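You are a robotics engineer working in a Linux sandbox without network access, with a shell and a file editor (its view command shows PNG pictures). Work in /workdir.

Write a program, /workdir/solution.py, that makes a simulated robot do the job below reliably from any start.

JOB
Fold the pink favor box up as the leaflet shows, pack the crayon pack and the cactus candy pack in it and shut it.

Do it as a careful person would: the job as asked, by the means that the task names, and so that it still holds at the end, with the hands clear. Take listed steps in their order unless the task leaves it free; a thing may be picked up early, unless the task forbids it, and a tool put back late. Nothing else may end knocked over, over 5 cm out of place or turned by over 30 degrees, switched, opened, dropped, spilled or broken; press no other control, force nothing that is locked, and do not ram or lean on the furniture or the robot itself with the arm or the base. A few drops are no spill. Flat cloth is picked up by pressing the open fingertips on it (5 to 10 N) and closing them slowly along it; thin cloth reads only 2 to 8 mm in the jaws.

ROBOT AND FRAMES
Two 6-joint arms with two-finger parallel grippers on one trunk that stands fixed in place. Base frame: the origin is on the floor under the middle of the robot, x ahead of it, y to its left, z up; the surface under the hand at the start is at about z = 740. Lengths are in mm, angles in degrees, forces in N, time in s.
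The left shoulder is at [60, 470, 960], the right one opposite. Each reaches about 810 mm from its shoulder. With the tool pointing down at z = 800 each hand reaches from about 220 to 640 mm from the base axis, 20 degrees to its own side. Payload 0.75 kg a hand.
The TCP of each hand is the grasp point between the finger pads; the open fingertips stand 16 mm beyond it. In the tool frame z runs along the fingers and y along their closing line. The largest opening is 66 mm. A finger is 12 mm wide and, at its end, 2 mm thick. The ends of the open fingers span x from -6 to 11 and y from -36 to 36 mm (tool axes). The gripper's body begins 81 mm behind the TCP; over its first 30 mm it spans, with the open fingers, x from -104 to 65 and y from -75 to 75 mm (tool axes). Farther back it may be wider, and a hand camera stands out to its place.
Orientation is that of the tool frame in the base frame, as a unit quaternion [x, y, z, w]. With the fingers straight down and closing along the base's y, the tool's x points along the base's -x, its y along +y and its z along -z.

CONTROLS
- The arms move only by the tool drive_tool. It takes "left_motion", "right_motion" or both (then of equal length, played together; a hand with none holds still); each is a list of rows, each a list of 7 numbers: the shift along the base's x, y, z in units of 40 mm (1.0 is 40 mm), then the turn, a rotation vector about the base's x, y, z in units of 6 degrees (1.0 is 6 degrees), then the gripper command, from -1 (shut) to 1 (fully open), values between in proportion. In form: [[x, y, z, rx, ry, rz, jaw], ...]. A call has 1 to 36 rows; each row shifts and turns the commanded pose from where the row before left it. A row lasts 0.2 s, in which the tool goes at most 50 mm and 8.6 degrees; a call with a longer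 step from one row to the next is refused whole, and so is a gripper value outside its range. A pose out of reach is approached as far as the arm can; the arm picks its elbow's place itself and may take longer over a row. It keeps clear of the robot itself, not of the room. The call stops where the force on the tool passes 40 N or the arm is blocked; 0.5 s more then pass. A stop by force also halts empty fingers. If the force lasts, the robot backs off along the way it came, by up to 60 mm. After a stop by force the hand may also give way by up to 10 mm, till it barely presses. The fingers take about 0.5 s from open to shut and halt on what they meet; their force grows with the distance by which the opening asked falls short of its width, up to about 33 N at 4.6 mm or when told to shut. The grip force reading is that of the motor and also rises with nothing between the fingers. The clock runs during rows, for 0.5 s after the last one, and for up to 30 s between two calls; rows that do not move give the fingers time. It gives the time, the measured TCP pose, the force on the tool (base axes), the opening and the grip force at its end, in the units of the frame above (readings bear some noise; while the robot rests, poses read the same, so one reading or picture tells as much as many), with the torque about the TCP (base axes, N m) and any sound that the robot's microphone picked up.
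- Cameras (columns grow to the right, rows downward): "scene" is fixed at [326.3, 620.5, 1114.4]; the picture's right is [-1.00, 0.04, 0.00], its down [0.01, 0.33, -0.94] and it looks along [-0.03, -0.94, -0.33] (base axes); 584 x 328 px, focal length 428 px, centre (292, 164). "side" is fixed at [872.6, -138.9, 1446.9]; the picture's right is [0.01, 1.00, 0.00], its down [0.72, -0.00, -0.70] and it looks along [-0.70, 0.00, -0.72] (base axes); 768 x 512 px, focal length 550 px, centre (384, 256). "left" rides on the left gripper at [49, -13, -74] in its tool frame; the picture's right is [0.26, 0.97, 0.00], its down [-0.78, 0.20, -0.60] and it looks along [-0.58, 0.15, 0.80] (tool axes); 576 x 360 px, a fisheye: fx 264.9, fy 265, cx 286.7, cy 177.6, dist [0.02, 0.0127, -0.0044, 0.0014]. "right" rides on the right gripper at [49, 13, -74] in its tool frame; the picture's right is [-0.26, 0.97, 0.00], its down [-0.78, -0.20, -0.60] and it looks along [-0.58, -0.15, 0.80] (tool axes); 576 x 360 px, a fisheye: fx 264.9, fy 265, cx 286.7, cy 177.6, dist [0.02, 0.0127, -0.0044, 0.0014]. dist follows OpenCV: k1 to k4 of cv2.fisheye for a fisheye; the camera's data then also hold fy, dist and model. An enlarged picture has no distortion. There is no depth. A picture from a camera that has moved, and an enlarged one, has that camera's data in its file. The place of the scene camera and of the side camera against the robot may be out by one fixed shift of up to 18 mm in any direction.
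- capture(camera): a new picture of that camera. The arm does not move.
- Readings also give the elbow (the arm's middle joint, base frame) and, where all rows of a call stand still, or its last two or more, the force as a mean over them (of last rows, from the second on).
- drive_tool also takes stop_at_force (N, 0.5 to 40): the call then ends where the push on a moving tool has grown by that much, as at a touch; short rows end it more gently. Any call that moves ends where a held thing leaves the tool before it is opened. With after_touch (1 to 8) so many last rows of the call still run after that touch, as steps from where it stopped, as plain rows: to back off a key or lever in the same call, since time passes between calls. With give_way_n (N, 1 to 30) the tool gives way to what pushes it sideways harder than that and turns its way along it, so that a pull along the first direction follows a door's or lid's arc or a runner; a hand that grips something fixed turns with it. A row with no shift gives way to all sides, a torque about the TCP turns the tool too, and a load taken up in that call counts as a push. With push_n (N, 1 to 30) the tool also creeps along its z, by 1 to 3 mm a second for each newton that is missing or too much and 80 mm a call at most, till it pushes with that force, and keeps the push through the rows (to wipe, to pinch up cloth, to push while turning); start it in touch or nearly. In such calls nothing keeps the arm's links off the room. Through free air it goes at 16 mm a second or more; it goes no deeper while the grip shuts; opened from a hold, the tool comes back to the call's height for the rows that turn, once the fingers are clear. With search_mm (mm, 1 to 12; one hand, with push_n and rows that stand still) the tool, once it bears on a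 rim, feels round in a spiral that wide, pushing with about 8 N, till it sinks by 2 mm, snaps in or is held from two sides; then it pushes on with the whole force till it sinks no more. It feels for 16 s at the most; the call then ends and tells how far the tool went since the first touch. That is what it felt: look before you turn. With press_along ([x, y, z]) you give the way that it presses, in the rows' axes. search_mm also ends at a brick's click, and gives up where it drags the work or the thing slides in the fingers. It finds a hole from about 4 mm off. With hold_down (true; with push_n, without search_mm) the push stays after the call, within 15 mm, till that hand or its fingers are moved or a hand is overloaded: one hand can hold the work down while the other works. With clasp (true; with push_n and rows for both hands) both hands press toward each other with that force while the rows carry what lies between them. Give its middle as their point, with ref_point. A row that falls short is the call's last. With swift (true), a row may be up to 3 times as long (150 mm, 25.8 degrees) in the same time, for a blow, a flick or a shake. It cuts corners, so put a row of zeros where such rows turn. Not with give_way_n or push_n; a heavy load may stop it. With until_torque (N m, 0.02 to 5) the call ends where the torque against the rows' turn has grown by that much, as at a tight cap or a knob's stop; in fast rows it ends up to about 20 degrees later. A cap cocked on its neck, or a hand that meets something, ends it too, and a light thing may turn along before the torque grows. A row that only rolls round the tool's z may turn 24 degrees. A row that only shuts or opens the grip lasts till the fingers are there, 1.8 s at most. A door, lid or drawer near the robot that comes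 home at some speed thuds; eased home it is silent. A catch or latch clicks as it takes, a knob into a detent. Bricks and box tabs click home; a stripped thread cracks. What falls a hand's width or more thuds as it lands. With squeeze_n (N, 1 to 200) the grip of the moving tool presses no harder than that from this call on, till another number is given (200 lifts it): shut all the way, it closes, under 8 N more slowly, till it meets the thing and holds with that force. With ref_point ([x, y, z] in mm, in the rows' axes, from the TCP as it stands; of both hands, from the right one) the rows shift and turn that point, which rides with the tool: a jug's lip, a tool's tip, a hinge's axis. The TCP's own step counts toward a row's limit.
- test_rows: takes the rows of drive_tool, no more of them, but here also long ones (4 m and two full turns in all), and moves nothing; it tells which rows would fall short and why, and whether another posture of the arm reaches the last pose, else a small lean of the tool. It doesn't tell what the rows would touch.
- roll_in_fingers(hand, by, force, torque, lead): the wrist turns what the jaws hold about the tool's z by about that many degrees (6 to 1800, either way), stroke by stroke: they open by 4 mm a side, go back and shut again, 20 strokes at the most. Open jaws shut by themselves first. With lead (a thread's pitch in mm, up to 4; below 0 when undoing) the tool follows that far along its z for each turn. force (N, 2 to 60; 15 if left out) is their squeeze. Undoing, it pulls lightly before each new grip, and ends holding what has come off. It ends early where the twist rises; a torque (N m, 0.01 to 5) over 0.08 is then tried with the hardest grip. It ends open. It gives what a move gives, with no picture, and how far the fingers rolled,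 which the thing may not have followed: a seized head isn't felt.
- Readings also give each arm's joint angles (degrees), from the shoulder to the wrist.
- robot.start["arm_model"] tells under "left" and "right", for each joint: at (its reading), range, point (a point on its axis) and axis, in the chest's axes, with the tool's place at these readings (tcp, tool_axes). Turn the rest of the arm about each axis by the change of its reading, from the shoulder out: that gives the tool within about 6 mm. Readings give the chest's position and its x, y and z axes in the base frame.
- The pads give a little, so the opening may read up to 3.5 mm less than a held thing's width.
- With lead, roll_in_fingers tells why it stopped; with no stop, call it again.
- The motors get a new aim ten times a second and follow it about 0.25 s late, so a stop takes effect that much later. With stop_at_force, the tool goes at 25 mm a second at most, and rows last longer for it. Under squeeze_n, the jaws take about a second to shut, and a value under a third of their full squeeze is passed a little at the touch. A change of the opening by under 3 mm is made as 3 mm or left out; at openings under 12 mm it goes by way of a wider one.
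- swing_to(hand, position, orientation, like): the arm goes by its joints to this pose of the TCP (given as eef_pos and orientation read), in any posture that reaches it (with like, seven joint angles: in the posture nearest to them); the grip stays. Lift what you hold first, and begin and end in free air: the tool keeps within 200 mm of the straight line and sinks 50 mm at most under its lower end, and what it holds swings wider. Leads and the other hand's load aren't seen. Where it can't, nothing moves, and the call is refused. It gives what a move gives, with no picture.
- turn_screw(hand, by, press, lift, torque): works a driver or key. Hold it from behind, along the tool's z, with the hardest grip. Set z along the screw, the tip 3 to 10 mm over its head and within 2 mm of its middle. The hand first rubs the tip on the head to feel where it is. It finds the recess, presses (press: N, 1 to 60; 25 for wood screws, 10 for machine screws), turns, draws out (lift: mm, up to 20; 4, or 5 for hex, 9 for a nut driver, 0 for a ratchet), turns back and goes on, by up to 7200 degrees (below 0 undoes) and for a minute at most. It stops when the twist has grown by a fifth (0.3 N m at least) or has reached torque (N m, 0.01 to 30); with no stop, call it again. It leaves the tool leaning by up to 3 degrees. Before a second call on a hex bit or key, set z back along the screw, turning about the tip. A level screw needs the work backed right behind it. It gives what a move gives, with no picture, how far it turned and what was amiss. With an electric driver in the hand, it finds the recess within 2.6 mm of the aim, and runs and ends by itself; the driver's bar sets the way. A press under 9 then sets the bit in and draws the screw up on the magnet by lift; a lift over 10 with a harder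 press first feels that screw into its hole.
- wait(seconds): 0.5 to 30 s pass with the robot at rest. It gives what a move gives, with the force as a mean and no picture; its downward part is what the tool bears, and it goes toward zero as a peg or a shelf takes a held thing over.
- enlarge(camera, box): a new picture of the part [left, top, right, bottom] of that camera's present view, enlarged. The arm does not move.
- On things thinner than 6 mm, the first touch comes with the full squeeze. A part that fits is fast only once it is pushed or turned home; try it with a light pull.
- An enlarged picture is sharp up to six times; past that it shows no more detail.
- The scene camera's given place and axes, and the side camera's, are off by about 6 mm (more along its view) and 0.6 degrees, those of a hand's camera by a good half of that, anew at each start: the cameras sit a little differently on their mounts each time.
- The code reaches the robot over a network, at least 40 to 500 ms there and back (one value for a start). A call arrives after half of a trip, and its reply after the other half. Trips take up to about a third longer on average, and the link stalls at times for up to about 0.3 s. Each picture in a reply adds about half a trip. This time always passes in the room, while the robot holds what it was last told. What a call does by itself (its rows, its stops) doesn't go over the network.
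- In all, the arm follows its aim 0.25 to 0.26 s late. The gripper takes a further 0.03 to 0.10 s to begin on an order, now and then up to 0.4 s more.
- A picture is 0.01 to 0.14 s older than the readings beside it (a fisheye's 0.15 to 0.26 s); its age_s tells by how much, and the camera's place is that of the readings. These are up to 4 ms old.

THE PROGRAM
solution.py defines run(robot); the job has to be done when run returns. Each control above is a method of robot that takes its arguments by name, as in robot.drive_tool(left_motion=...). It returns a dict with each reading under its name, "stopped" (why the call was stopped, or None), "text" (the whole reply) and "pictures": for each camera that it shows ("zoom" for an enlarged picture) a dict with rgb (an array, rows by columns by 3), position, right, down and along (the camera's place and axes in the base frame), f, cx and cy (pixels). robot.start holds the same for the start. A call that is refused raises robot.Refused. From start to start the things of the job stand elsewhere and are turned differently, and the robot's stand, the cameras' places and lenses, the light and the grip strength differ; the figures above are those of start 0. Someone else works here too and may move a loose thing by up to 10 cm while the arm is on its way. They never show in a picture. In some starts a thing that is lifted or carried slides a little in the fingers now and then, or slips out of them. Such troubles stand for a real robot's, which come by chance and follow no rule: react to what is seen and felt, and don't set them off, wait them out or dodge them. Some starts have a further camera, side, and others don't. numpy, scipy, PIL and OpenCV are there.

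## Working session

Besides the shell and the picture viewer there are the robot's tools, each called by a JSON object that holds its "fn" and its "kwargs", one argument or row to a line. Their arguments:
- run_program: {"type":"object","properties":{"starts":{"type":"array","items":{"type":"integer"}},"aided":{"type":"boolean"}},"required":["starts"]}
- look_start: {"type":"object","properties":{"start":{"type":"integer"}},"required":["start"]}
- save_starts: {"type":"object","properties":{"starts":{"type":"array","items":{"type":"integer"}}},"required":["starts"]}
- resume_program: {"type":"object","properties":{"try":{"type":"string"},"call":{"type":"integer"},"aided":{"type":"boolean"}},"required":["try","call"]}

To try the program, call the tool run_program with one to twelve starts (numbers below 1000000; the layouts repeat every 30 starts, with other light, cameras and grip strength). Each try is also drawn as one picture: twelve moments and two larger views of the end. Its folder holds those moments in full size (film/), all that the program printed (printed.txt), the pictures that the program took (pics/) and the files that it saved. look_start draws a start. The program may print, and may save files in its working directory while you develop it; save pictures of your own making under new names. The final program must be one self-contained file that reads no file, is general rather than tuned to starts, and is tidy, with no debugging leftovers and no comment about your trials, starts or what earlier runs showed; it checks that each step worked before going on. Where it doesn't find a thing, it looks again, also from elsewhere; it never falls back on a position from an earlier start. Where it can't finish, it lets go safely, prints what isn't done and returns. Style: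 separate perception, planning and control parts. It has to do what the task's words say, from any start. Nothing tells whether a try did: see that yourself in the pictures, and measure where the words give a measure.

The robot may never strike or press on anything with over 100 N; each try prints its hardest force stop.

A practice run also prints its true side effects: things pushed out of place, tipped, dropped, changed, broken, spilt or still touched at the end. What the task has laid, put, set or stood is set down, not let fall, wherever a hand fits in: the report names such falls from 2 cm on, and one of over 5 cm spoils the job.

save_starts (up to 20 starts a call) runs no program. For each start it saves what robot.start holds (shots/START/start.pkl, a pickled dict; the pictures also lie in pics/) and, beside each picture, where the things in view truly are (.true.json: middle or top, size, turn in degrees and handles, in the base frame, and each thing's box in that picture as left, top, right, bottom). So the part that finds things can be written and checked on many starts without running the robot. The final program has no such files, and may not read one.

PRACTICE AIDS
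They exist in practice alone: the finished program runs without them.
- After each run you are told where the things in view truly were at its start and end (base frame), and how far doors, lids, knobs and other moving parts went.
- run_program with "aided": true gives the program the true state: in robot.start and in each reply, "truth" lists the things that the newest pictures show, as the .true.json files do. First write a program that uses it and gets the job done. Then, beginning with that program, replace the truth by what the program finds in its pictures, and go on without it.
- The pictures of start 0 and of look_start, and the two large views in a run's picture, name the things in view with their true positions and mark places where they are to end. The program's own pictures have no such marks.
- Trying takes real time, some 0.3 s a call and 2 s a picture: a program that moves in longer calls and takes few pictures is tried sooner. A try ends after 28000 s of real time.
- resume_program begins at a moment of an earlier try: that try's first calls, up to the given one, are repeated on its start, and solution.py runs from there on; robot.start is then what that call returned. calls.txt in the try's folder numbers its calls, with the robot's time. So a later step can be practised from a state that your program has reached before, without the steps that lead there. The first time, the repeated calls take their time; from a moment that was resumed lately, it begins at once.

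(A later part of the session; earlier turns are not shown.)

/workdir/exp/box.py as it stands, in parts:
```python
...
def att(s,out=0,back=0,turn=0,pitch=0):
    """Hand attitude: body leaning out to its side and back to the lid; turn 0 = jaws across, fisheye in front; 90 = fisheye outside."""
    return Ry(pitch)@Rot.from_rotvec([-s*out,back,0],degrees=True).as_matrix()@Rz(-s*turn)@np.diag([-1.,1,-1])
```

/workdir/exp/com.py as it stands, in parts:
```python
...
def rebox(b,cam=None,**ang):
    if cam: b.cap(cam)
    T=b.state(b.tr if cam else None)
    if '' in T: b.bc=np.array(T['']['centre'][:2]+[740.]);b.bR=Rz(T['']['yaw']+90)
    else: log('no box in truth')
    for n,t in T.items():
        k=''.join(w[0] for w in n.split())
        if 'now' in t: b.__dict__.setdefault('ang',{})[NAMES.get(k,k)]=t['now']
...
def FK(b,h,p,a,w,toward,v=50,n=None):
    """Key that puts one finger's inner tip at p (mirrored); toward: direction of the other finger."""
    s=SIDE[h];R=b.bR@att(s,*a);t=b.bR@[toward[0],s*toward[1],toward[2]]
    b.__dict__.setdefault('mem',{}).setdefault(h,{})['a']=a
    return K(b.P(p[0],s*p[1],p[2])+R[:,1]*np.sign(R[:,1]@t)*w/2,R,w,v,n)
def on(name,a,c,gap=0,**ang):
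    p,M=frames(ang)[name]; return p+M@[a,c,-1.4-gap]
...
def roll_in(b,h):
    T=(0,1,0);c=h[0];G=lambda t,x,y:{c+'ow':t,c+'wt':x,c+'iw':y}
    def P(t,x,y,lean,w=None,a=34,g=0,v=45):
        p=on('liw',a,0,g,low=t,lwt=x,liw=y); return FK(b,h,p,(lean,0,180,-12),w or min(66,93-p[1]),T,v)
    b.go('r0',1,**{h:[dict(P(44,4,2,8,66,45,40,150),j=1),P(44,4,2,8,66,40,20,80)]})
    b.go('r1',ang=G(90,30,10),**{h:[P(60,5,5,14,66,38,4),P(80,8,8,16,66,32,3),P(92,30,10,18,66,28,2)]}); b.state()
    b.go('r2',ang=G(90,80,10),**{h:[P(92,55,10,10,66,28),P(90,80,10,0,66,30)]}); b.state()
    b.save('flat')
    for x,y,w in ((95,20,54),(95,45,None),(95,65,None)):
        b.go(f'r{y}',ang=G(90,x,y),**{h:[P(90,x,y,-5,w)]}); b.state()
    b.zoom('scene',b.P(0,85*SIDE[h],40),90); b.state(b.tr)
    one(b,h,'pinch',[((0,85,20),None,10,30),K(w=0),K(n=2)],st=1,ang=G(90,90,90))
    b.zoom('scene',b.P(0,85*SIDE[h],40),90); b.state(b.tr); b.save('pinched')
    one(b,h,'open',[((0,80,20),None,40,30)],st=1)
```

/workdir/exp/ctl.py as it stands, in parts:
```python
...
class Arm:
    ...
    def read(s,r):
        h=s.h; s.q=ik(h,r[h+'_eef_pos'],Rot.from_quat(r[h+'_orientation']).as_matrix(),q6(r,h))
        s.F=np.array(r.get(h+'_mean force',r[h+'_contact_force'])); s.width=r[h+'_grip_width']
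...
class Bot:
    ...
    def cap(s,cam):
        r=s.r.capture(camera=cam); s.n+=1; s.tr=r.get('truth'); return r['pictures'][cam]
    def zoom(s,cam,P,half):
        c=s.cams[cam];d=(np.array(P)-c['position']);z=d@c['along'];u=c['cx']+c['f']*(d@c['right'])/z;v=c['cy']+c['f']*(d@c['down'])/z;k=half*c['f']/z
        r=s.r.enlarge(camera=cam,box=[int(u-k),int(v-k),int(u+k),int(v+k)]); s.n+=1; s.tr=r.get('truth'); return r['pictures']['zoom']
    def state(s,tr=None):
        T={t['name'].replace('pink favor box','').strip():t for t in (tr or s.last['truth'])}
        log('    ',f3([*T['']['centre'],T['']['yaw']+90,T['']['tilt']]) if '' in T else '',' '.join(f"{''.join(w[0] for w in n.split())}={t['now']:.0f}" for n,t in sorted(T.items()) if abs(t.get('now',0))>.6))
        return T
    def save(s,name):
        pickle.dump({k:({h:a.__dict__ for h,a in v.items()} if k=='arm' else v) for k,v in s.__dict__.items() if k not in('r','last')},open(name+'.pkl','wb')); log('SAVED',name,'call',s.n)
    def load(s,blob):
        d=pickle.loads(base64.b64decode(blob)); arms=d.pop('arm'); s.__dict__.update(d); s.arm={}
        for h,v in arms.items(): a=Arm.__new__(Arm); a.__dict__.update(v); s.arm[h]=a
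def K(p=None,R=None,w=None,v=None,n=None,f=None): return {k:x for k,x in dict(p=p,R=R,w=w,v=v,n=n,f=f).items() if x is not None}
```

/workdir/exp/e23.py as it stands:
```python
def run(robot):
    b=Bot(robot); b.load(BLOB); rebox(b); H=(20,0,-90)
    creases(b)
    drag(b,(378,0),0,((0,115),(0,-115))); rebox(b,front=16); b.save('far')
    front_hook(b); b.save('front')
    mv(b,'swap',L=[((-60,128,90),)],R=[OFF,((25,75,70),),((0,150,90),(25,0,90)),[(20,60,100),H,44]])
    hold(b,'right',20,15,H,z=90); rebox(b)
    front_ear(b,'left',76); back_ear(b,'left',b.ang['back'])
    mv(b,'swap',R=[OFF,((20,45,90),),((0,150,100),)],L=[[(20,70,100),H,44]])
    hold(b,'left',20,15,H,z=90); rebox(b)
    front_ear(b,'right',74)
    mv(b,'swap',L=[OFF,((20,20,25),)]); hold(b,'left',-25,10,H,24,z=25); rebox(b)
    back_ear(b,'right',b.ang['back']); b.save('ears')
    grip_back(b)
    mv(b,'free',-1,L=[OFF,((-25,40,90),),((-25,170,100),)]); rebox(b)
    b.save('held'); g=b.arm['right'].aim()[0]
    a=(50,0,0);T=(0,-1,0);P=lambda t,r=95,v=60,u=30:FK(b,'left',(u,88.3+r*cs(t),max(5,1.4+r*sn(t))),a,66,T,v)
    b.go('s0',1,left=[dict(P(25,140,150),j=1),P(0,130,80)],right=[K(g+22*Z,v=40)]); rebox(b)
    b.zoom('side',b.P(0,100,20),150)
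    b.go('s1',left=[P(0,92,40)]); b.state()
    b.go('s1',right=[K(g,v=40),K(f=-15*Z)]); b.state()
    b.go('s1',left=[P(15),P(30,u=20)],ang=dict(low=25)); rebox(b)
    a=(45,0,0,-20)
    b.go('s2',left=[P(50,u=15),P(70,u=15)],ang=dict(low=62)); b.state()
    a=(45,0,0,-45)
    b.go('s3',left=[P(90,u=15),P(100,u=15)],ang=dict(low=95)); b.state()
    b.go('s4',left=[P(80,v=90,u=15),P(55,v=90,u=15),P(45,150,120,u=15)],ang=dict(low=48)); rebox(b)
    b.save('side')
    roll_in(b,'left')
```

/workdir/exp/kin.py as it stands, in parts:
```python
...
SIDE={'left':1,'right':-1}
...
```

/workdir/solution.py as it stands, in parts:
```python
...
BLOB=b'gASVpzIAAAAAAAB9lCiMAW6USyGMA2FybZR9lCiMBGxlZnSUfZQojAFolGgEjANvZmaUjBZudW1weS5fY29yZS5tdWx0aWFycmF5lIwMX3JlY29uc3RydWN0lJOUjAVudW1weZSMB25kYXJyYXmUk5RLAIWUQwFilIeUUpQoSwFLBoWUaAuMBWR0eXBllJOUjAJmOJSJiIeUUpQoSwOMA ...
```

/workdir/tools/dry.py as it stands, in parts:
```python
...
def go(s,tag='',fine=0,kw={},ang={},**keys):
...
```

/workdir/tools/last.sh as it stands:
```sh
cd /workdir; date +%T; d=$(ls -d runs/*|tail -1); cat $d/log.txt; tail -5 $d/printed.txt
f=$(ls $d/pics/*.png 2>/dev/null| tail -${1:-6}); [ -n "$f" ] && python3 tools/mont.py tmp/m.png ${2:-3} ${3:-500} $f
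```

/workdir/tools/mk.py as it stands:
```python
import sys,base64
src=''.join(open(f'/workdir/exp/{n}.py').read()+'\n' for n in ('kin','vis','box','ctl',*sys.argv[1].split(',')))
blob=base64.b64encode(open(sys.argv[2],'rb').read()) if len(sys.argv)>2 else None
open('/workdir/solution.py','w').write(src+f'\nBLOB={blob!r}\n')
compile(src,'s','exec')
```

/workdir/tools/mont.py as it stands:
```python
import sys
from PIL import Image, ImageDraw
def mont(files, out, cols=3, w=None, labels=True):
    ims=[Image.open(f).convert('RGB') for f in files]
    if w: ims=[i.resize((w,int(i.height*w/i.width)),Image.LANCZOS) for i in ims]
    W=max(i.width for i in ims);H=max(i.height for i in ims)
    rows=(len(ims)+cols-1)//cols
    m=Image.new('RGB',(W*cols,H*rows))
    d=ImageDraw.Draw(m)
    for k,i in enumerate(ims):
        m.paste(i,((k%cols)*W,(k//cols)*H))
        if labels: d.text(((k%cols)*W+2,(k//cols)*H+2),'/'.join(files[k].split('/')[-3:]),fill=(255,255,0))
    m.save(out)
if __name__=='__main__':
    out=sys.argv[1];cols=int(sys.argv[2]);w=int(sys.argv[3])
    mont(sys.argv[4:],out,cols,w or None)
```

{"fn": "resume_program", "kwargs": {
  "try": "037_start19",
  "call": 33,
  "aided": true
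}}

```text
start 19: the program ran to its end; ended at 273 s after 79 calls; force stops 0; side effects: favor box back is still touched; favor box right back ear is still touched; favor box left inner is still touched; picture: runs/038_start19/film.png
truly, at the start (base frame, mm): pink favor box middle [346.0, -62.0, 741.0], turned -110.0 degrees; crayon pack middle [344.0, 274.0, 749.0], turned 87.0 degrees; pink favor box inside top [349.0, -63.0, 743.0], turned -110.0 degrees; cactus candy pack middle [588.0, -273.0, 750.0], turned 172.0 degrees; pink favor box left inner wall middle [408.0, 104.0, 741.0], turned to 0.0 degrees (shut 90.0, open 0.0); pink favor box left wall top middle [397.0, 76.0, 741.0], turned to 0.0 degrees (shut 90.0, open 0.0); pink favor box left outer wall middle [386.0, 47.0, 741.0], turned to -0.0 degrees (shut 90.0, open 0.0); pink favor box left front ear middle [307.0, 70.0, 741.0], turned to -0.0 degrees (shut 90.0, open 0.0); pink favor box left back ear middle [462.0, 12.0, 741.0], turned to 0.0 degrees (shut 90.0, open 0.0); pink favor box right outer wall middle [305.0, -170.0, 741.0], turned to -0.0 degrees (shut 90.0, open 0.0); pink favor box right wall top middle [294.0, -199.0, 741.0], turned to 0.0 degrees (shut 90.0, open 0.0); pink favor box right back ear middle [385.0, -194.0, 741.0], turned to 0.0 degrees (shut 90.0, open 0.0); pink favor box right inner wall middle [284.0, -228.0, 741.0], turned to 0.0 degrees (shut 90.0, open 0.0); pink favor box right front ear middle [230.0, -136.0, 741.0], turned to -0.0 degrees (shut 90.0, open 0.0); pink favor box back wall middle [425.0, -91.0, 741.0], turned to -0.0 degrees (shut 90.0, open 0.0); pink favor box front wall middle [267.0, -32.0, 741.0], turned to 0.0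 degrees (shut 90.0, open 0.0)
truly, at the end (base frame, mm): pink favor box middle [371.0, -6.0, 741.0], turned -90.0 degrees; crayon pack middle [344.0, 274.0, 749.0], turned 87.0 degrees; pink favor box inside top [375.0, -6.0, 743.0], turned -90.0 degrees; cactus candy pack middle [588.0, -273.0, 750.0], turned 172.0 degrees; pink favor box left inner wall middle [371.0, 64.0, 780.0], turned to 112.7 degrees (shut 90.0, open 0.0); pink favor box left wall top middle [372.0, 81.0, 799.0], turned to 34.0 degrees (shut 90.0, open 0.0); pink favor box left outer wall middle [372.0, 82.0, 769.0], turned to 89.3 degrees (shut 90.0, open 0.0); pink favor box right back ear middle [423.0, -67.0, 768.0], turned to 172.0 degrees (shut 90.0, open 0.0); pink favor box left back ear middle [402.0, 79.0, 767.0], turned to 89.5 degrees (shut 90.0, open 0.0); pink favor box left front ear middle [333.0, 79.0, 773.0], turned to 89.3 degrees (shut 90.0, open 0.0); pink favor box right lid wing middle [421.0, -103.0, 853.0], turned to 11.2 degrees (shut 90.0, open 0.0); pink favor box right outer wall middle [370.0, -122.0, 742.0], turned to 0.6 degrees (shut 90.0, open 0.0); pink favor box back wall middle [426.0, -7.0, 769.0], turned to 91.8 degrees (shut 90.0, open 0.0); pink favor box left lid wing middle [427.0, 90.0, 853.0], turned to -2.7 degrees (shut 90.0, open 0.0); pink favor box right front ear middle [332.0, -90.0, 773.0], turned to 92.6 degrees (shut 90.0, open 0.0); pink favor box right wall top middle [370.0, -153.0, 742.0], turned to 0.7 degrees (shut 90.0, open 0.0)
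truly, parts that move: pink favor box left inner wall turns from 90 (shut) to 0 (open) degrees: 0 at the start, 0 to 116.2 on the way, 112.7 at the end; pink favor box left wall top turns from 90 (shut) to 0 (open) degrees: 0 at the start, 0 to 39.3 on the way, 34 at the end; pink favor box left outer wall turns from 90 (shut) to 0 (open) degrees: -0 at the start, -0 to 90.5 on the way, 89.3 at the end; pink favor box left front ear turns from 90 (shut) to 0 (open) degrees: -0 at the start, -26.1 to 172 on the way, 89.3 at the end; pink favor box left back ear turns from 90 (shut) to 0 (open) degrees: 0 at the start, 0 to 165.1 on the way, 89.5 at the end; pink favor box right outer wall turns from 90 (shut) to 0 (open) degrees: -0 at the start, -0 to 6 on the way, 0.6 at the end; pink favor box right wall top turns from 90 (shut) to 0 (open) degrees: 0 at the start, 0 to 0.8 on the way, 0.7 at the end; pink favor box right back ear turns from 90 (shut) to 0 (open) degrees: 0 at the start, 0 to 172 on the way, 172 at the end
```

```bash
sh /workdir/tools/last.sh 3 3 560 | grep -v '^#.*\(swap\|hold\|fe0\|be0\|dp\|fe4\|be4\)'
```

```text
16:32:44
     318,-29,742,0,0 rlw=9
#36 ready (5.0) (15.6) l -71,-26,-0 e -2,4,-12 F 6,-17,-5 w 65.8
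#36 ready (5.0) (15.6) r 173,-113,32 e 1,0,-0 F -8,-2,4 w 65.8
     318,-29,742,0,0 rlw=9
#39 under r 171,-45,36 e 1,-1,-2 F -9,-7,4 w 66.1
     315,-28,746,2,5 bw=2 fw=5 low=1 rlw=20 row=1
#40 crease r 48,-60,198 e 3,0,-3 F 12,6,-5 w 66.1
     296,-28,784,2,49 bw=8 fw=49 low=3 l=4 rlw=11 row=6
#41 lower r 152,-43,64 e -1,1,-2 F -11,-5,5 w 65.8
     314,-24,754,1,13 fw=16 low=1 l=1 rlw=12 row=1
#44 arc r 25,-66,52 e 8,-1,3 F 8,-0,4 w 66.1
     314,-23,741,1,0 bw=93 fw=16 low=1 l=-1 rlw=11 row=1
#45 rel r 86,-60,63 e -1,0,-1 F -11,-4,4 w 65.8
#46 out l -21,121,66 e -1,1,6 F 6,-8,-5 w 41.2
#46 out r 0,-168,83 e 0,2,3 F 8,4,-4 w 65.8
     314,-23,741,1,0 low=1 rlw=11 row=1
#50 drag l -1,117,42 e -1,2,2 F -1,1,-7 w 0.0
#50 drag r -1,-116,38 e -1,-1,-2 F -2,-0,-6 w 0.0
     370,-3,741,1,0 rlw=11 rwt=1
     370,-3,741,1,0 rlw=11 rwt=1
SAVED far call 50
#51 over l -84,27,49 e 1,1,4 F -3,12,1 w 63.8
#51 over r 27,-45,11 e -1,-1,-1 F -7,-7,5 w 37.1
     370,-3,741,1,0 bw=39 fw=16 rlw=11 rwt=1
#54 down (2.9) l -84,26,12 e -1,-0,0 F -1,1,3 w 63.8
#55 lift l -53,25,32 e -7,-1,-4 F -5,0,-8 w 64.4
     370,-3,741,0,0 bw=39 fw=57 rlw=11 rwt=1
#56 hook l -1,24,26 e -3,-2,13 F -13,15,17 w 31.0
     372,-3,741,0,0 bw=39 fw=147 lfe=-26 rfe=-26 rlw=11 row=1 rwt=1
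#57 back l -53,58,88 e 0,1,4 F 6,-9,-6 w 45.2
     372,-3,741,0,0 bw=39 fw=75 lfe=-11 rfe=-11 rlw=11 row=1 rwt=1
SAVED front call 57
     372,-4,741,0,0 bw=39 fw=75 lfe=-11 rfe=-11 row=1 rwt=1
#62 fe1 l -55,119,25 e -5,3,-1 F -9,9,2 w 54.5
     373,-5,741,-2,0 bw=39 fw=94 lfe=43 rfe=-11 rwt=1
#63 fe2 l -56,57,27 e 0,3,3 F -5,10,2 w 42.3
     374,-5,741,-2,0 bw=39 fw=72 lfe=141 rfe=-11 rwt=1
#64 fe3 l -58,54,27 e -4,0,2 F -6,8,4 w 7.0
     374,-5,741,-2,0 bw=39 fw=80 lfe=172 rfe=-11 rwt=1
     374,-5,741,-2,0 bw=39 fw=75 lfe=92 rfe=-11 rwt=1
#68 be1 l 52,85,68 e 2,2,2 F 10,-4,-8 w 66.1
     374,-5,741,-2,0 bw=40 fw=75 lbe=56 lfe=92 rfe=-11 rwt=1
#69 be3 l 69,28,45 e -1,1,2 F -9,5,5 w 65.8
     374,-6,741,-2,0 bw=26 fw=75 lbe=165 lfe=92 rfe=-11 rwt=1
     374,-6,741,-2,0 bw=31 fw=75 lbe=85 lfe=92 rfe=-11 rwt=1
     373,-5,741,-2,0 bw=31 fw=75 lbe=85 lfe=92 rfe=-11 rwt=1
#76 fe1 r -53,-118,25 e -2,-2,-1 F -8,-8,3 w 54.5
     373,-5,741,-2,0 bw=31 fw=92 lbe=85 lfe=92 rfe=52 rwt=1
#77 fe2 r -55,-57,24 e 2,-3,0 F -4,-11,3 w 41.8
     373,-5,741,-2,0 bw=31 fw=74 lbe=85 lfe=92 rfe=139 rwt=1
#78 fe3 r -58,-56,24 e -3,-2,-1 F -8,-13,5 w 7.0
     374,-5,741,-2,0 bw=31 fw=82 lbe=85 lfe=92 rfe=172 rwt=1
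     374,-5,741,-2,0 bw=31 fw=76 lbe=85 lfe=92 rfe=93 rwt=1
     375,-5,741,-2,0 bw=31 fw=76 lbe=85 lfe=92 rfe=93 rwt=1
#86 be1 r 59,-85,63 e 2,-2,-2 F 3,-1,-8 w 66.1
     375,-5,741,-2,0 bw=36 fw=76 lbe=85 lfe=92 rbe=48 rfe=93 rlw=11 rwt=1
#87 be3 r 73,-27,40 e 1,0,1 F -9,-7,7 w 65.8
     375,-5,741,-2,0 bw=15 fw=76 lbe=85 lfe=92 rbe=172 rfe=93 rlw=11 rwt=1
     375,-5,741,-2,0 bw=28 fw=76 lbe=85 lfe=92 rbe=92 rfe=93 rlw=11 rwt=1
SAVED ears call 88
#89 in r 101,-63,54 e -1,0,-1 F -13,-7,4 w 66.1
     375,-5,741,-2,0 bw=28 fw=76 lbe=85 lfe=92 rbe=92 rfe=93 rlw=11
#90 raise r 30,-87,43 e 6,-2,3 F 15,4,-7 w 66.1
     375,-5,741,-2,0 bw=85 fw=76 lbe=85 lfe=92 rbe=92 rfe=93 rlw=11 rwt=1
#91 grip r 52,-61,35 e 0,-3,-2 F -11,-10,8 w 4.9
     375,-5,741,-2,0 bw=92 fw=75 lbe=85 lfe=92 rbe=172 rfe=93 rlw=11 rwt=1
#92 free l -24,170,105 e 1,-0,5 F 9,-7,-3 w 24.1
     374,-3,742,-1,0 bw=92 lfe=92 l=-1 rbe=172 rfe=93 rlw=11 rwt=1
SAVED held call 92
#94 s0 (3.2) l 35,197,32 e 5,0,1 F -6,2,4 w 64.7
#94 s0 (3.2) r 49,-64,57 e -3,-3,-2 F 9,4,-7 w 4.6
     373,-5,752,-1,11 bw=84 lbe=85 l=-1 rbe=172 rfe=93 rlw=11 rwt=1
#96 s1 l 33,161,32 e 3,1,2 F -6,4,4 w 64.7
     374,-6,752,-1,11 bw=84 lbe=85 liw=1 low=4 lwt=2 l=-1 rbe=172 rfe=93 rlw=11 rwt=1
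#97 s1 r 51,-63,35 e -2,-4,-2 F -5,-4,20 w 4.9
     371,-6,741,-1,0 bw=92 lbe=85 liw=4 low=8 lwt=5 l=-1 rbe=172 rfe=93 rlw=11 rwt=1
#98 s1 l 23,151,76 e 3,2,2 F 9,-2,-7 w 65.0
     371,-6,741,-1,0 bw=92 lbe=86 liw=8 low=25 lwt=9 l=-1 rbe=172 rfe=93 rlw=11 rwt=1
#99 s2 l 8,99,116 e 1,2,3 F 1,3,-6 w 64.7
     371,-6,741,-1,0 bw=92 lbe=88 liw=7 low=62 lwt=8 l=-1 rbe=172 rfe=93 rlw=11 rwt=1
#100 s3 l 1,53,111 e 2,4,0 F -4,10,4 w 65.0
     371,-6,741,-1,0 bw=92 lfe=92 liw=10 llw=-6 low=88 lwt=10 l=-1 rbe=172 rfe=93 rlw=11 rwt=1
#101 s4 l -3,172,128 e -1,1,4 F 6,-5,-9 w 64.7
     371,-6,741,-1,0 bw=92 liw=1 llw=-1 low=42 lwt=1 l=-1 rbe=172 rfe=93 rlw=11 rwt=1
SAVED side call 101
#103 r0 (3.8) l -1,210,57 e -2,3,0 F -1,1,3 w 64.7
#104 r1 l 3,101,78 e 0,3,3 F -6,10,4 w 64.4
     371,-6,741,-1,0 bw=92 lbe=90 lfe=92 liw=14 llw=-6 low=90 lwt=15 rbe=172 rfe=93 rlw=11 rwt=1
#105 r2 l 0,86,64 e 0,1,5 F -7,9,3 w 64.7
     371,-6,741,-1,0 bw=92 lbe=90 lfe=93 liw=43 llw=-4 low=90 lwt=35 rbe=172 rfe=93 rlw=11 rwt=1
SAVED flat call 105
#106 r20 l 1,79,50 e 1,2,5 F -6,11,4 w 55.7
     371,-6,741,0,0 bw=92 lbe=90 lfe=93 liw=68 llw=-4 low=90 lwt=39 rbe=172 rfe=93 rlw=11 rwt=1
#107 r45 l 1,75,38 e 1,-0,6 F -3,6,4 w 34.8
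     371,-6,741,0,0 bw=92 lbe=90 lfe=90 liw=94 llw=-3 low=88 lwt=36 rbe=172 rfe=93 rlw=11 rwt=1
#108 r65 l -0,77,32 e -0,-4,7 F 4,-10,9 w 25.2
     371,-6,741,0,0 bw=92 lbe=90 lfe=89 liw=110 llw=-3 low=89 lwt=35 rbe=172 rfe=93 rlw=11 rwt=1
     371,-6,741,0,0 bw=92 lbe=90 lfe=89 liw=111 llw=-3 low=89 lwt=35 rbe=172 rfe=93 rlw=11 rwt=1
#110 pinch l 0,79,32 e 0,-6,12 F 2,-8,16 w 20.0
     371,-6,741,0,0 bw=92 lbe=90 lfe=89 liw=116 llw=-3 low=90 lwt=36 rbe=172 rfe=93 rlw=11 rwt=1
     371,-6,741,0,0 bw=92 lbe=90 lfe=89 liw=116 llw=-3 low=90 lwt=36 rbe=172 rfe=93 rlw=11 rwt=1
SAVED pinched call 111
#112 open l -1,78,24 e -1,-2,4 F -6,9,3 w 38.9
     371,-6,741,0,0 bw=92 lbe=90 lfe=89 liw=113 llw=-3 low=89 lwt=34 rbe=172 rfe=93 rlw=11 rwt=1
```

```bash
cd /workdir
python3 - <<'E'
s=open('exp/com.py').read()
s=s.replace('''[P(60,5,5,14,66,38,4),P(80,8,8,16,66,32,3),P(92,30,10,18,66,28,2)]''','''[P(60,5,5,20,66,30,8),P(80,8,8,28,66,14,3),P(92,35,5,28,66,12,1,30)]''')
s=s.replace('''[P(92,55,10,10,66,28),P(90,80,10,0,66,30)]''','''[P(92,65,5,20,66,14,0,30),P(90,100,8,10,66,18,0,30)]''')
s=s.replace("((95,20,54),(95,45,None),(95,65,None))","((95,25,54),(95,45,None),(95,65,None))")
open('exp/com.py','w').write(s)
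open('exp/e24.py','w').write('''def run(robot):
    b=Bot(robot); b.load(BLOB); rebox(b,back=92,front=76,rlw=13,low=44,lbe=90,rfe=90,lfe=90,rbe=172)
    roll_in(b,'left'); b.cap('side'); b.state(b.tr)
''')
E
python3 tools/mk.py com,e24 runs/038_start19/side.pkl; python3 tools/dry.py | sed 's/ r\.fing[^ ]*//g'
```

```text
r0 l:41,18,118,-1,28,-142 l.fing/liw=-1
r1 l:44,24,113,43,19,-180 l.jump=-358 l.J6=-6 l.fing/liw=-1
r2 l:51,30,100,-3,34,-131
r25 l:57,39,83,-14,56,-119
r45 l:57,40,82,-14,55,-119
r65 l:57,40,84,-14,53,-118
pinch l:56,40,85,-14,52,-118 l.fing/liw=-1 l.fing/lwt=-1 l.fing/low=-1 l.fing/lfe=-1
open l:57,41,83,-14,53,-118 l.fing/low=-1 l.fing/lwt=0
```

{"fn": "resume_program", "kwargs": {
  "try": "038_start19",
  "call": 101,
  "aided": true
}}

```text
start 19: the program ran to its end; ended at 260 s after 3 calls; force stops 0; side effects: favor box back is still touched; favor box right back ear is still touched; favor box left inner is still touched; picture: runs/039_start19/film.png
truly, at the start (base frame, mm): pink favor box middle [346.0, -62.0, 741.0], turned -110.0 degrees; crayon pack middle [344.0, 274.0, 749.0], turned 87.0 degrees; pink favor box inside top [349.0, -63.0, 743.0], turned -110.0 degrees; cactus candy pack middle [588.0, -273.0, 750.0], turned 172.0 degrees; pink favor box left inner wall middle [408.0, 104.0, 741.0], turned to 0.0 degrees (shut 90.0, open 0.0); pink favor box left wall top middle [397.0, 76.0, 741.0], turned to 0.0 degrees (shut 90.0, open 0.0); pink favor box left outer wall middle [386.0, 47.0, 741.0], turned to -0.0 degrees (shut 90.0, open 0.0); pink favor box left front ear middle [307.0, 70.0, 741.0], turned to -0.0 degrees (shut 90.0, open 0.0); pink favor box left back ear middle [462.0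, 12.0, 741.0], turned to 0.0 degrees (shut 90.0, open 0.0); pink favor box right outer wall middle [305.0, -170.0, 741.0], turned to -0.0 degrees (shut 90.0, open 0.0); pink favor box right wall top middle [294.0, -199.0, 741.0], turned to 0.0 degrees (shut 90.0, open 0.0); pink favor box right back ear middle [385.0, -194.0, 741.0], turned to 0.0 degrees (shut 90.0, open 0.0); pink favor box right inner wall middle [284.0, -228.0, 741.0], turned to 0.0 degrees (shut 90.0, open 0.0); pink favor box right front ear middle [230.0, -136.0, 741.0], turned to -0.0 degrees (shut 90.0, open 0.0); pink favor box back wall middle [425.0, -91.0, 741.0], turned to -0.0 degrees (shut 90.0, open 0.0); pink favor box front wall middle [267.0, -32.0, 741.0], turned to 0.0 degrees (shut 90.0, open 0.0)
truly, at the end (base frame, mm): pink favor box middle [371.0, -6.0, 741.0], turned -91.0 degrees; crayon pack middle [344.0, 274.0, 749.0], turned 87.0 degrees; pink favor box inside top [375.0, -6.0, 743.0], turned -91.0 degrees; cactus candy pack middle [588.0, -273.0, 750.0], turned 172.0 degrees; pink favor box right back ear middle [422.0, -67.0, 768.0], turned to 172.0 degrees (shut 90.0, open 0.0); pink favor box left inner wall middle [372.0, 100.0, 828.0], turned to 3.5 degrees (shut 90.0, open 0.0); pink favor box left wall top middle [372.0, 96.0, 798.0], turned to 3.9 degrees (shut 90.0, open 0.0); pink favor box right lid wing middle [419.0, -103.0, 852.0], turned to 11.2 degrees (shut 90.0, open 0.0); pink favor box left outer wall middle [372.0, 89.0, 768.0], turned to 76.0 degrees (shut 90.0, open 0.0); pink favor box left lid wing middle [425.0, 90.0, 853.0], turned to -1.5 degrees (shut 90.0, open 0.0); pink favor box right outer wall middle [370.0, -122.0, 742.0],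 turned to 0.6 degrees (shut 90.0, open 0.0); pink favor box back wall middle [426.0, -7.0, 769.0], turned to 92.4 degrees (shut 90.0, open 0.0); pink favor box left back ear middle [402.0, 79.0, 767.0], turned to 89.4 degrees (shut 90.0, open 0.0); pink favor box left front ear middle [332.0, 78.0, 773.0], turned to 91.7 degrees (shut 90.0, open 0.0); pink favor box right front ear middle [331.0, -90.0, 773.0], turned to 92.6 degrees (shut 90.0, open 0.0); pink favor box right wall top middle [369.0, -153.0, 742.0], turned to 0.7 degrees (shut 90.0, open 0.0)
truly, parts that move: pink favor box left inner wall turns from 90 (shut) to 0 (open) degrees: 0 at the start, 0 to 10 on the way, 3.5 at the end; pink favor box left wall top turns from 90 (shut) to 0 (open) degrees: 0 at the start, 0 to 10.2 on the way, 3.9 at the end; pink favor box left outer wall turns from 90 (shut) to 0 (open) degrees: -0 at the start, -0 to 88.1 on the way, 76 at the end; pink favor box left front ear turns from 90 (shut) to 0 (open) degrees: -0 at the start, -26.1 to 172 on the way, 91.7 at the end; pink favor box left back ear turns from 90 (shut) to 0 (open) degrees: 0 at the start, 0 to 165.1 on the way, 89.4 at the end; pink favor box right outer wall turns from 90 (shut) to 0 (open) degrees: -0 at the start, -0 to 6 on the way, 0.6 at the end; pink favor box right wall top turns from 90 (shut) to 0 (open) degrees: 0 at the start, 0 to 0.8 on the way, 0.7 at the end; pink favor box right back ear turns from 90 (shut) to 0 (open) degrees: 0 at the start, 0 to 172 on the way, 172 at the end
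```

```bash
sh /workdir/tools/last.sh 3 3 560
```

```text
16:41:32
     371,-6,741,-1,0 bw=92 liw=1 llw=-1 low=42 lwt=1 l=-1 rbe=172 rfe=93 rlw=11 rwt=1
#103 r0 (3.9) l -1,210,58 e -2,2,1 F 0,1,3 w 64.7
  !! r1 {'left hand out of reach, approached as far as the arm can': 'row 10 (row 10: joint 6 at its end (1 is at the shoulder); short by 6.0 mm and 2.0 degrees)'}
```

```bash
cd /workdir; sed -i 's/P(60,5,5,20,66,30,8),P(80,8,8,28,66,14,3),P(92,35,5,28,66,12,1,30)/P(60,5,5,14,66,30,12),P(80,8,8,18,66,14,4),P(92,35,5,18,66,12,1,30)/; s/P(92,65,5,20,66,14,0,30)/P(92,65,5,16,66,14,0,30)/' exp/com.py; python3 tools/mk.py com,e24 runs/038_start19/side.pkl; python3 tools/dry.py | sed 's/ r\.fing[^ ]*//g'
```

```text
r0 l:41,18,118,-1,28,-142 l.fing/liw=-1
r1 l:47,24,107,10,26,-146 l.fing/liw=-1
r2 l:51,30,100,-3,34,-131
r25 l:57,39,83,-14,56,-119
r45 l:57,40,82,-14,55,-119
r65 l:57,40,84,-14,53,-118
pinch l:56,40,85,-14,52,-118 l.fing/liw=-1 l.fing/lwt=-1 l.fing/low=-1 l.fing/lfe=-1
open l:57,41,83,-14,53,-118 l.fing/low=-1 l.fing/lwt=0
```

{"fn": "resume_program", "kwargs": {
  "try": "038_start19",
  "call": 101,
  "aided": true
}}

```text
start 19: the program ran to its end; ended at 273 s after 12 calls; force stops 0; side effects: favor box back is still touched; favor box right back ear is still touched; favor box left inner is still touched; picture: runs/040_start19/film.png
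truly, at the start (base frame, mm): pink favor box middle [346.0, -62.0, 741.0], turned -110.0 degrees; crayon pack middle [344.0, 274.0, 749.0], turned 87.0 degrees; pink favor box inside top [349.0, -63.0, 743.0], turned -110.0 degrees; cactus candy pack middle [588.0, -273.0, 750.0], turned 172.0 degrees; pink favor box left inner wall middle [408.0, 104.0, 741.0], turned to 0.0 degrees (shut 90.0, open 0.0); pink favor box left wall top middle [397.0, 76.0, 741.0], turned to 0.0 degrees (shut 90.0, open 0.0); pink favor box left outer wall middle [386.0, 47.0, 741.0], turned to -0.0 degrees (shut 90.0, open 0.0); pink favor box left front ear middle [307.0, 70.0, 741.0], turned to -0.0 degrees (shut 90.0, open 0.0); pink favor box left back ear middle [462.0, 12.0, 741.0], turned to 0.0 degrees (shut 90.0, open 0.0); pink favor box right outer wall middle [305.0, -170.0, 741.0], turned to -0.0 degrees (shut 90.0, open 0.0); pink favor box right wall top middle [294.0, -199.0, 741.0], turned to 0.0 degrees (shut 90.0, open 0.0); pink favor box right back ear middle [385.0, -194.0, 741.0], turned to 0.0 degrees (shut 90.0, open 0.0); pink favor box right inner wall middle [284.0, -228.0, 741.0], turned to 0.0 degrees (shut 90.0, open 0.0); pink favor box right front ear middle [230.0, -136.0, 741.0], turned to -0.0 degrees (shut 90.0, open 0.0); pink favor box back wall middle [425.0, -91.0, 741.0], turned to -0.0 degrees (shut 90.0, open 0.0); pink favor box front wall middle [267.0, -32.0, 741.0], turned to 0.0 degrees (shut 90.0, open 0.0)
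truly, at the end (base frame, mm): pink favor box middle [372.0, -7.0, 742.0], turned -91.0 degrees; crayon pack middle [344.0, 274.0, 749.0], turned 87.0 degrees; pink favor box inside top [376.0, -7.0, 743.0], turned -91.0 degrees; cactus candy pack middle [588.0, -273.0, 750.0], turned 172.0 degrees; pink favor box left inner wall middle [373.0, 61.0, 781.0], turned to 96.9 degrees (shut 90.0, open 0.0); pink favor box left wall top middle [373.0, 81.0, 799.0], turned to 44.8 degrees (shut 90.0, open 0.0); pink favor box right back ear middle [424.0, -67.0, 768.0], turned to 172.0 degrees (shut 90.0, open 0.0); pink favor box left outer wall middle [373.0, 83.0, 769.0], turned to 88.1 degrees (shut 90.0, open 0.0); pink favor box left back ear middle [404.0, 78.0, 767.0], turned to 89.4 degrees (shut 90.0, open 0.0); pink favor box left front ear middle [335.0, 79.0, 772.0], turned to 89.0 degrees (shut 90.0, open 0.0); pink favor box right lid wing middle [422.0, -104.0, 853.0], turned to 11.2 degrees (shut 90.0, open 0.0); pink favor box right outer wall middle [371.0, -123.0, 742.0], turned to 0.5 degrees (shut 90.0, open 0.0); pink favor box back wall middle [428.0, -7.0, 769.0], turned to 91.7 degrees (shut 90.0, open 0.0); pink favor box left lid wing middle [428.0, 90.0, 853.0], turned to -2.3 degrees (shut 90.0, open 0.0); pink favor box right front ear middle [333.0, -90.0, 772.0], turned to 92.6 degrees (shut 90.0, open 0.0); pink favor box right wall top middle [370.0, -153.0, 742.0], turned to 0.7 degrees (shut 90.0, open 0.0)
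truly, parts that move: pink favor box left inner wall turns from 90 (shut) to 0 (open) degrees: 0 at the start, 0 to 113 on the way, 96.9 at the end; pink favor box left wall top turns from 90 (shut) to 0 (open) degrees: 0 at the start, 0 to 64.7 on the way, 44.8 at the end; pink favor box left outer wall turns from 90 (shut) to 0 (open) degrees: -0 at the start, -0 to 90.5 on the way, 88.1 at the end; pink favor box left front ear turns from 90 (shut) to 0 (open) degrees: -0 at the start, -0 to 99.5 on the way, 89 at the end; pink favor box left back ear turns from 90 (shut) to 0 (open) degrees: 0 at the start, 0 to 91.8 on the way, 89.4 at the end; pink favor box right outer wall turns from 90 (shut) to 0 (open) degrees: -0 at the start, -0 to 0.6 on the way, 0.5 at the end; pink favor box right wall top turns from 90 (shut) to 0 (open) degrees: 0 at the start, 0 to 0.7 on the way, 0.7 at the end; pink favor box right back ear turns from 90 (shut) to 0 (open) degrees: 0 at the start, 0 to 172 on the way, 172 at the end
```

```bash
sh /workdir/tools/last.sh 3 3 560
```

```text
16:46:45
     371,-6,741,-1,0 bw=92 liw=1 llw=-1 low=42 lwt=1 l=-1 rbe=172 rfe=93 rlw=11 rwt=1
#103 r0 (4.1) l -1,209,59 e -2,2,2 F 1,1,3 w 64.7
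#104 r1 l 3,112,65 e 1,5,3 F -7,12,4 w 65.5
     371,-6,741,-1,0 bw=92 lbe=90 lfe=92 liw=10 llw=-6 low=90 lwt=11 rbe=172 rfe=93 rlw=11 rwt=1
#105 r2 l 2,97,53 e 1,1,8 F -7,10,6 w 65.8
     371,-6,741,-1,0 bw=92 lbe=90 lfe=100 liw=15 llw=-3 low=90 lwt=65 rbe=172 rfe=93 rlw=11 rwt=1
SAVED flat call 105
#106 r25 l 3,80,50 e 3,2,7 F -5,11,6 w 55.1
     371,-6,741,-1,0 bw=92 lbe=90 lfe=98 liw=46 llw=-3 low=90 lwt=60 rbe=172 rfe=93 rlw=11 rwt=1
#107 r45 l 1,75,41 e 2,-1,9 F -3,6,7 w 35.7
     371,-6,741,-1,0 bw=92 lbe=90 lfe=91 liw=70 llw=-3 low=88 lwt=56 rbe=172 rfe=93 rlw=11 rwt=1
  !! r65 {'stopped': 'stopped in row 4 (left hand): the held thing left the tool; the commanded pose is now the measured one'}
#108 r65 l 2,77,35 e 0,0,0 F -0,1,4 w 23.8
     371,-6,741,-1,0 bw=92 lbe=90 lfe=93 liw=98 llw=-3 low=90 lwt=46 rbe=172 rfe=93 rlw=11 rwt=1
     371,-6,741,-1,0 bw=92 lbe=90 lfe=93 liw=98 llw=-3 low=90 lwt=46 rbe=172 rfe=93 rlw=11 rwt=1
#110 pinch l 3,78,36 e 3,-7,16 F 1,-4,16 w 16.5
     372,-7,741,-1,0 bw=92 lbe=92 lfe=92 liw=113 llw=-3 low=90 lwt=42 rbe=172 rfe=93 rlw=11 rwt=1
     372,-7,741,-1,0 bw=92 lbe=92 lfe=92 liw=113 llw=-3 low=90 lwt=42 rbe=172 rfe=93 rlw=11 rwt=1
SAVED pinched call 111
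#112 open l 2,76,28 e 2,-4,8 F -7,10,2 w 38.3
     372,-7,742,-1,0 bw=92 lbe=89 lfe=89 liw=97 llw=-2 low=88 lwt=45 rbe=172 rfe=93 rlw=11 rwt=1
     372,-7,742,-1,0 bw=92 lbe=89 lfe=89 liw=97 llw=-2 low=88 lwt=45 rbe=172 rfe=93 rlw=11 rwt=1
```

```bash
cd /workdir
cat > exp/e25.py <<'E'
def run(robot):
    b=Bot(robot); b.load(BLOB); rebox(b,back=92,front=76,rlw=13,low=90,lwt=65,liw=15,lbe=90,rfe=90,lfe=90,rbe=172)
    h='left';T=(0,1,0)
    P=lambda v,z,w,lean=0,sp=30:FK(b,h,(0,v,z),(lean,0,180,-12),w,T,sp)
    b.go('a',left=[P(66,50,50)],ang=dict(lwt=95)); b.state()
    b.go('b',left=[P(67,43,27)],ang=dict(liw=30)); b.state()
    b.go('c',left=[P(70,30,22)],ang=dict(liw=60)); b.state()
    b.go('d',left=[P(75,17,16)],ang=dict(liw=75)); b.state()
    b.go('e',left=[P(81,4,8)],ang=dict(liw=85)); b.state()
    b.zoom('scene',b.P(0,85,40),90); b.state(b.tr)
    b.go('f',left=[K(w=0),K(n=2)]); b.state()
    b.go('g',left=[P(65,20,40)]); b.state()
    b.zoom('scene',b.P(0,85,40),90); b.state(b.tr); b.save('left')
E
python3 tools/mk.py com,e25 runs/040_start19/flat.pkl; python3 tools/dry.py | sed 's/ r\.fing[^ ]*//g'
```

```text
a l:55,34,91,-11,48,-122
b l:55,36,88,-11,49,-121 l.eye/llw=8
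c l:55,37,88,-12,47,-121
d l:55,38,89,-12,45,-120
e l:55,40,90,-12,43,-120
f l:55,40,90,-12,43,-120 l.fing/low=-1 l.fing/liw=-1
g l:55,38,90,-12,45,-121 l.fing/liw=0 l.fing/low=0
```

{"fn": "resume_program", "kwargs": {
  "try": "040_start19",
  "call": 105,
  "aided": true
}}

```text
start 19: the program ran to its end; ended at 276 s after 9 calls; force stops 1, the hardest at 42 N; side effects: favor box back is still touched; favor box right back ear is still touched; favor box left inner is still touched; picture: runs/041_start19/film.png
truly, at the start (base frame, mm): pink favor box middle [346.0, -62.0, 741.0], turned -110.0 degrees; crayon pack middle [344.0, 274.0, 749.0], turned 87.0 degrees; pink favor box inside top [349.0, -63.0, 743.0], turned -110.0 degrees; cactus candy pack middle [588.0, -273.0, 750.0], turned 172.0 degrees; pink favor box left inner wall middle [408.0, 104.0, 741.0], turned to 0.0 degrees (shut 90.0, open 0.0); pink favor box left wall top middle [397.0, 76.0, 741.0], turned to 0.0 degrees (shut 90.0, open 0.0); pink favor box left outer wall middle [386.0, 47.0, 741.0], turned to -0.0 degrees (shut 90.0, open 0.0); pink favor box left front ear middle [307.0, 70.0, 741.0], turned to -0.0 degrees (shut 90.0, open 0.0); pink favor box left back ear middle [462.0, 12.0, 741.0], turned to 0.0 degrees (shut 90.0, open 0.0); pink favor box right outer wall middle [305.0, -170.0, 741.0], turned to -0.0 degrees (shut 90.0, open 0.0); pink favor box right wall top middle [294.0, -199.0, 741.0], turned to 0.0 degrees (shut 90.0, open 0.0); pink favor box right back ear middle [385.0, -194.0, 741.0], turned to 0.0 degrees (shut 90.0, open 0.0); pink favor box right inner wall middle [284.0, -228.0, 741.0], turned to 0.0 degrees (shut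 90.0, open 0.0); pink favor box right front ear middle [230.0, -136.0, 741.0], turned to -0.0 degrees (shut 90.0, open 0.0); pink favor box back wall middle [425.0, -91.0, 741.0], turned to -0.0 degrees (shut 90.0, open 0.0); pink favor box front wall middle [267.0, -32.0, 741.0], turned to 0.0 degrees (shut 90.0, open 0.0)
truly, at the end (base frame, mm): pink favor box middle [373.0, -7.0, 742.0], turned -91.0 degrees; crayon pack middle [344.0, 274.0, 749.0], turned 87.0 degrees; pink favor box inside top [377.0, -7.0, 743.0], turned -91.0 degrees; cactus candy pack middle [588.0, -273.0, 750.0], turned 172.0 degrees; pink favor box left wall top middle [374.0, 81.0, 799.0], turned to 46.3 degrees (shut 90.0, open 0.0); pink favor box left inner wall middle [374.0, 61.0, 780.0], turned to 96.9 degrees (shut 90.0, open 0.0); pink favor box left outer wall middle [374.0, 82.0, 769.0], turned to 88.0 degrees (shut 90.0, open 0.0); pink favor box right back ear middle [424.0, -68.0, 768.0], turned to 172.0 degrees (shut 90.0, open 0.0); pink favor box left back ear middle [405.0, 78.0, 767.0], turned to 89.4 degrees (shut 90.0, open 0.0); pink favor box left front ear middle [336.0, 79.0, 772.0], turned to 88.9 degrees (shut 90.0, open 0.0); pink favor box right lid wing middle [422.0, -104.0, 853.0], turned to 11.2 degrees (shut 90.0, open 0.0); pink favor box right outer wall middle [371.0, -123.0, 742.0], turned to 0.5 degrees (shut 90.0, open 0.0); pink favor box back wall middle [428.0, -8.0, 769.0], turned to 91.7 degrees (shut 90.0, open 0.0); pink favor box left lid wing middle [429.0, 89.0, 853.0], turned to -2.2 degrees (shut 90.0, open 0.0); pink favor box right front ear middle [334.0, -90.0, 772.0], turned to 92.6 degrees (shut 90.0, open 0.0); pink favor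 box right wall top middle [371.0, -154.0, 742.0], turned to 0.7 degrees (shut 90.0, open 0.0)
truly, parts that move: pink favor box left inner wall turns from 90 (shut) to 0 (open) degrees: 0 at the start, 0 to 114.9 on the way, 96.9 at the end; pink favor box left wall top turns from 90 (shut) to 0 (open) degrees: 0 at the start, 0 to 67.9 on the way, 46.3 at the end; pink favor box left outer wall turns from 90 (shut) to 0 (open) degrees: -0 at the start, -0 to 90.6 on the way, 88 at the end; pink favor box left front ear turns from 90 (shut) to 0 (open) degrees: -0 at the start, -0 to 100.4 on the way, 88.9 at the end; pink favor box left back ear turns from 90 (shut) to 0 (open) degrees: 0 at the start, 0 to 93.4 on the way, 89.4 at the end; pink favor box right outer wall turns from 90 (shut) to 0 (open) degrees: -0 at the start, -0 to 0.6 on the way, 0.5 at the end; pink favor box right wall top turns from 90 (shut) to 0 (open) degrees: 0 at the start, 0 to 0.7 on the way, 0.7 at the end; pink favor box right back ear turns from 90 (shut) to 0 (open) degrees: 0 at the start, 0 to 172 on the way, 172 at the end
```

```bash
sh /workdir/tools/last.sh 2 2 584
```

```text
17:01:01
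     371,-6,741,-1,0 bw=92 lbe=90 lfe=100 liw=15 llw=-3 low=90 lwt=65 rbe=172 rfe=93 rlw=11 rwt=1
#106 a l 1,94,57 e 1,3,7 F -9,12,8 w 51.6
     371,-6,741,-1,0 bw=92 lbe=90 lfe=100 liw=16 llw=-3 low=90 lwt=67 rbe=172 rfe=93 rlw=11 rwt=1
#107 b l 3,82,55 e 3,2,12 F -9,14,12 w 25.5
     371,-6,741,-1,0 bw=92 lbe=90 lfe=100 liw=23 llw=-3 low=90 lwt=68 rbe=172 rfe=93 rlw=11 rwt=1
#108 c l 3,77,43 e 3,-4,13 F 4,-5,11 w 22.9
     371,-6,741,-1,0 bw=92 lbe=90 lfe=94 liw=80 llw=-3 low=90 lwt=52 rbe=172 rfe=93 rlw=11 rwt=1
#109 d l 4,78,39 e 4,-5,22 F -2,1,21 w 17.7
     371,-6,741,-1,0 bw=92 lbe=93 lfe=93 liw=100 llw=-3 low=91 lwt=46 rbe=172 rfe=93 rlw=11 rwt=1
  !! e {'stopped': 'stopped in row 5 (left hand): the force on the tool passed its limit at 42 N (the readings are from after the stop); the commanded pose is now the measured one'}
#110 e l 4,79,39 e 0,0,0 F -3,6,0 w 14.2
     371,-6,741,-1,0 bw=92 lbe=90 lfe=92 liw=111 llw=-3 low=90 lwt=44 rbe=172 rfe=93 rlw=11 rwt=1
     371,-6,742,-1,0 bw=92 lbe=90 lfe=91 liw=112 llw=-3 low=90 lwt=44 rbe=172 rfe=93 rlw=11 rwt=1
#112 f l 6,80,39 e 1,1,0 F 2,-2,-2 w 13.3
     372,-7,742,-1,0 bw=92 lbe=90 lfe=90 liw=115 llw=-2 low=90 lwt=44 rbe=172 rfe=93 rlw=11 rwt=1
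#113 g l 4,80,30 e 4,-5,10 F 2,-3,6 w 38.9
     373,-7,742,-1,0 bw=92 lbe=89 lfe=89 liw=97 llw=-2 low=88 lwt=46 rbe=172 rfe=93 rlw=11 rwt=1
     373,-7,742,-1,0 bw=92 lbe=89 lfe=89 liw=97 llw=-2 low=88 lwt=46 rbe=172 rfe=93 rlw=11 rwt=1
SAVED left call 114
```

```bash
cd /workdir
cat > exp/e26.py <<'E'
def lock_side(b,h):
    c=h[0];G=lambda t,x,y,**k:{c+'ow':t,c+'wt':x,c+'iw':y,**k}
    def Q(uf,v,z,lean,pitch,sp=45):
        a=(lean,0,72,pitch);du=66*abs(att(1,*a)[0,1]); return FK(b,h,(uf+du,v,z),a,66,(-1,0,0),sp)
    def P(t,x,a,g,uf,lean,pitch=-24,sp=45):
        p=on('liw',a,0,g,low=t,lwt=x); return Q(uf,p[1]+2,p[2],lean,pitch,sp)
    b.go('r0',1,**{h:[dict(Q(-88,200,70,10,0,150),j=1),P(42,2,45,14,-88,10,0,80)]})
    b.go('r1',-1,ang=G(88,10,8),**{h:[P(60,4,30,12,-88,12,-8),P(78,6,14,3,-88,10,-20),P(90,10,12,0,-86,6)]}); b.state()
    b.go('r2',ang=G(90,25,10,front=90),**{h:[P(90,15,12,0,-56,6),P(90,30,12,0,-54,4)]}); b.state()
    b.go('r3',ang=G(90,95,12),**{h:[P(90,65,13,0,-54,0,sp=30),P(90,100,15,0,-54,-3,sp=30),Q(-54,66,47,-5,-22,30)]}); b.state()
    b.zoom('scene',b.P(-10,85*SIDE[h],40),90); b.state(b.tr); b.save('flat')
    b.go('r4',ang=G(90,90,60),**{h:[Q(-57,62,32,-12,-14,30)]}); b.state()
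    b.go('r5',ang=G(90,90,80),**{h:[Q(-59,66,16,-18,-5,30)]}); b.state()
    for v in (74,80,86):
        b.go('r6',ang=G(90,90,90),**{h:[Q(-61,v,14,-19,-4,30)]}); b.state()
    b.zoom('scene',b.P(-10,85*SIDE[h],40),90); b.state(b.tr); b.save('pushed')
    b.go('r7',**{h:[Q(-66,55,16,-19,-4,30)]}); b.state()
def run(robot):
    b=Bot(robot); b.load(BLOB); rebox(b,back=92,front=76,rlw=13,low=44,lbe=90,rfe=90,lfe=90,rbe=172)
    lock_side(b,'left'); b.zoom('scene',b.P(-10,85,40),90); b.state(b.tr); b.save('left')
E
python3 tools/mk.py com,e26 runs/038_start19/side.pkl; python3 tools/dry.py | sed 's/ r\.fing[^ ]*//g'
```

```text
r0 l:46,18,115,13,39,-39 l.fing/liw=1
r1 l:65,25,107,-31,35,12 l.fing/liw=-0
r2 l:62,29,100,-29,38,7
r3 l:64,39,86,-26,51,6
r4 l:63,46,73,-18,65,-3
r5 l:61,54,60,-11,78,-11 l.rail/lid=6
r6 l:61,53,62,-11,78,-11 l.fing/liw=-1 l.rail/lid=6 l.fing/lwt=-0
r6 l:60,52,64,-11,77,-11 l.fing/lwt=-1 l.fing/liw=-1 l.fing/lbe=-1 l.fing/low=-1 l.rail/lid=6
r6 l:60,51,66,-11,76,-11 l.fing/low=-1 l.fing/lwt=-1 l.fing/liw=-1 l.fing/lbe=-1 l.rail/lid=6
r7 l:62,57,55,-11,82,-11 l.fing/liw=-1 l.fing/low=-1 l.fing/lwt=-1 l.fing/lbe=-1
```

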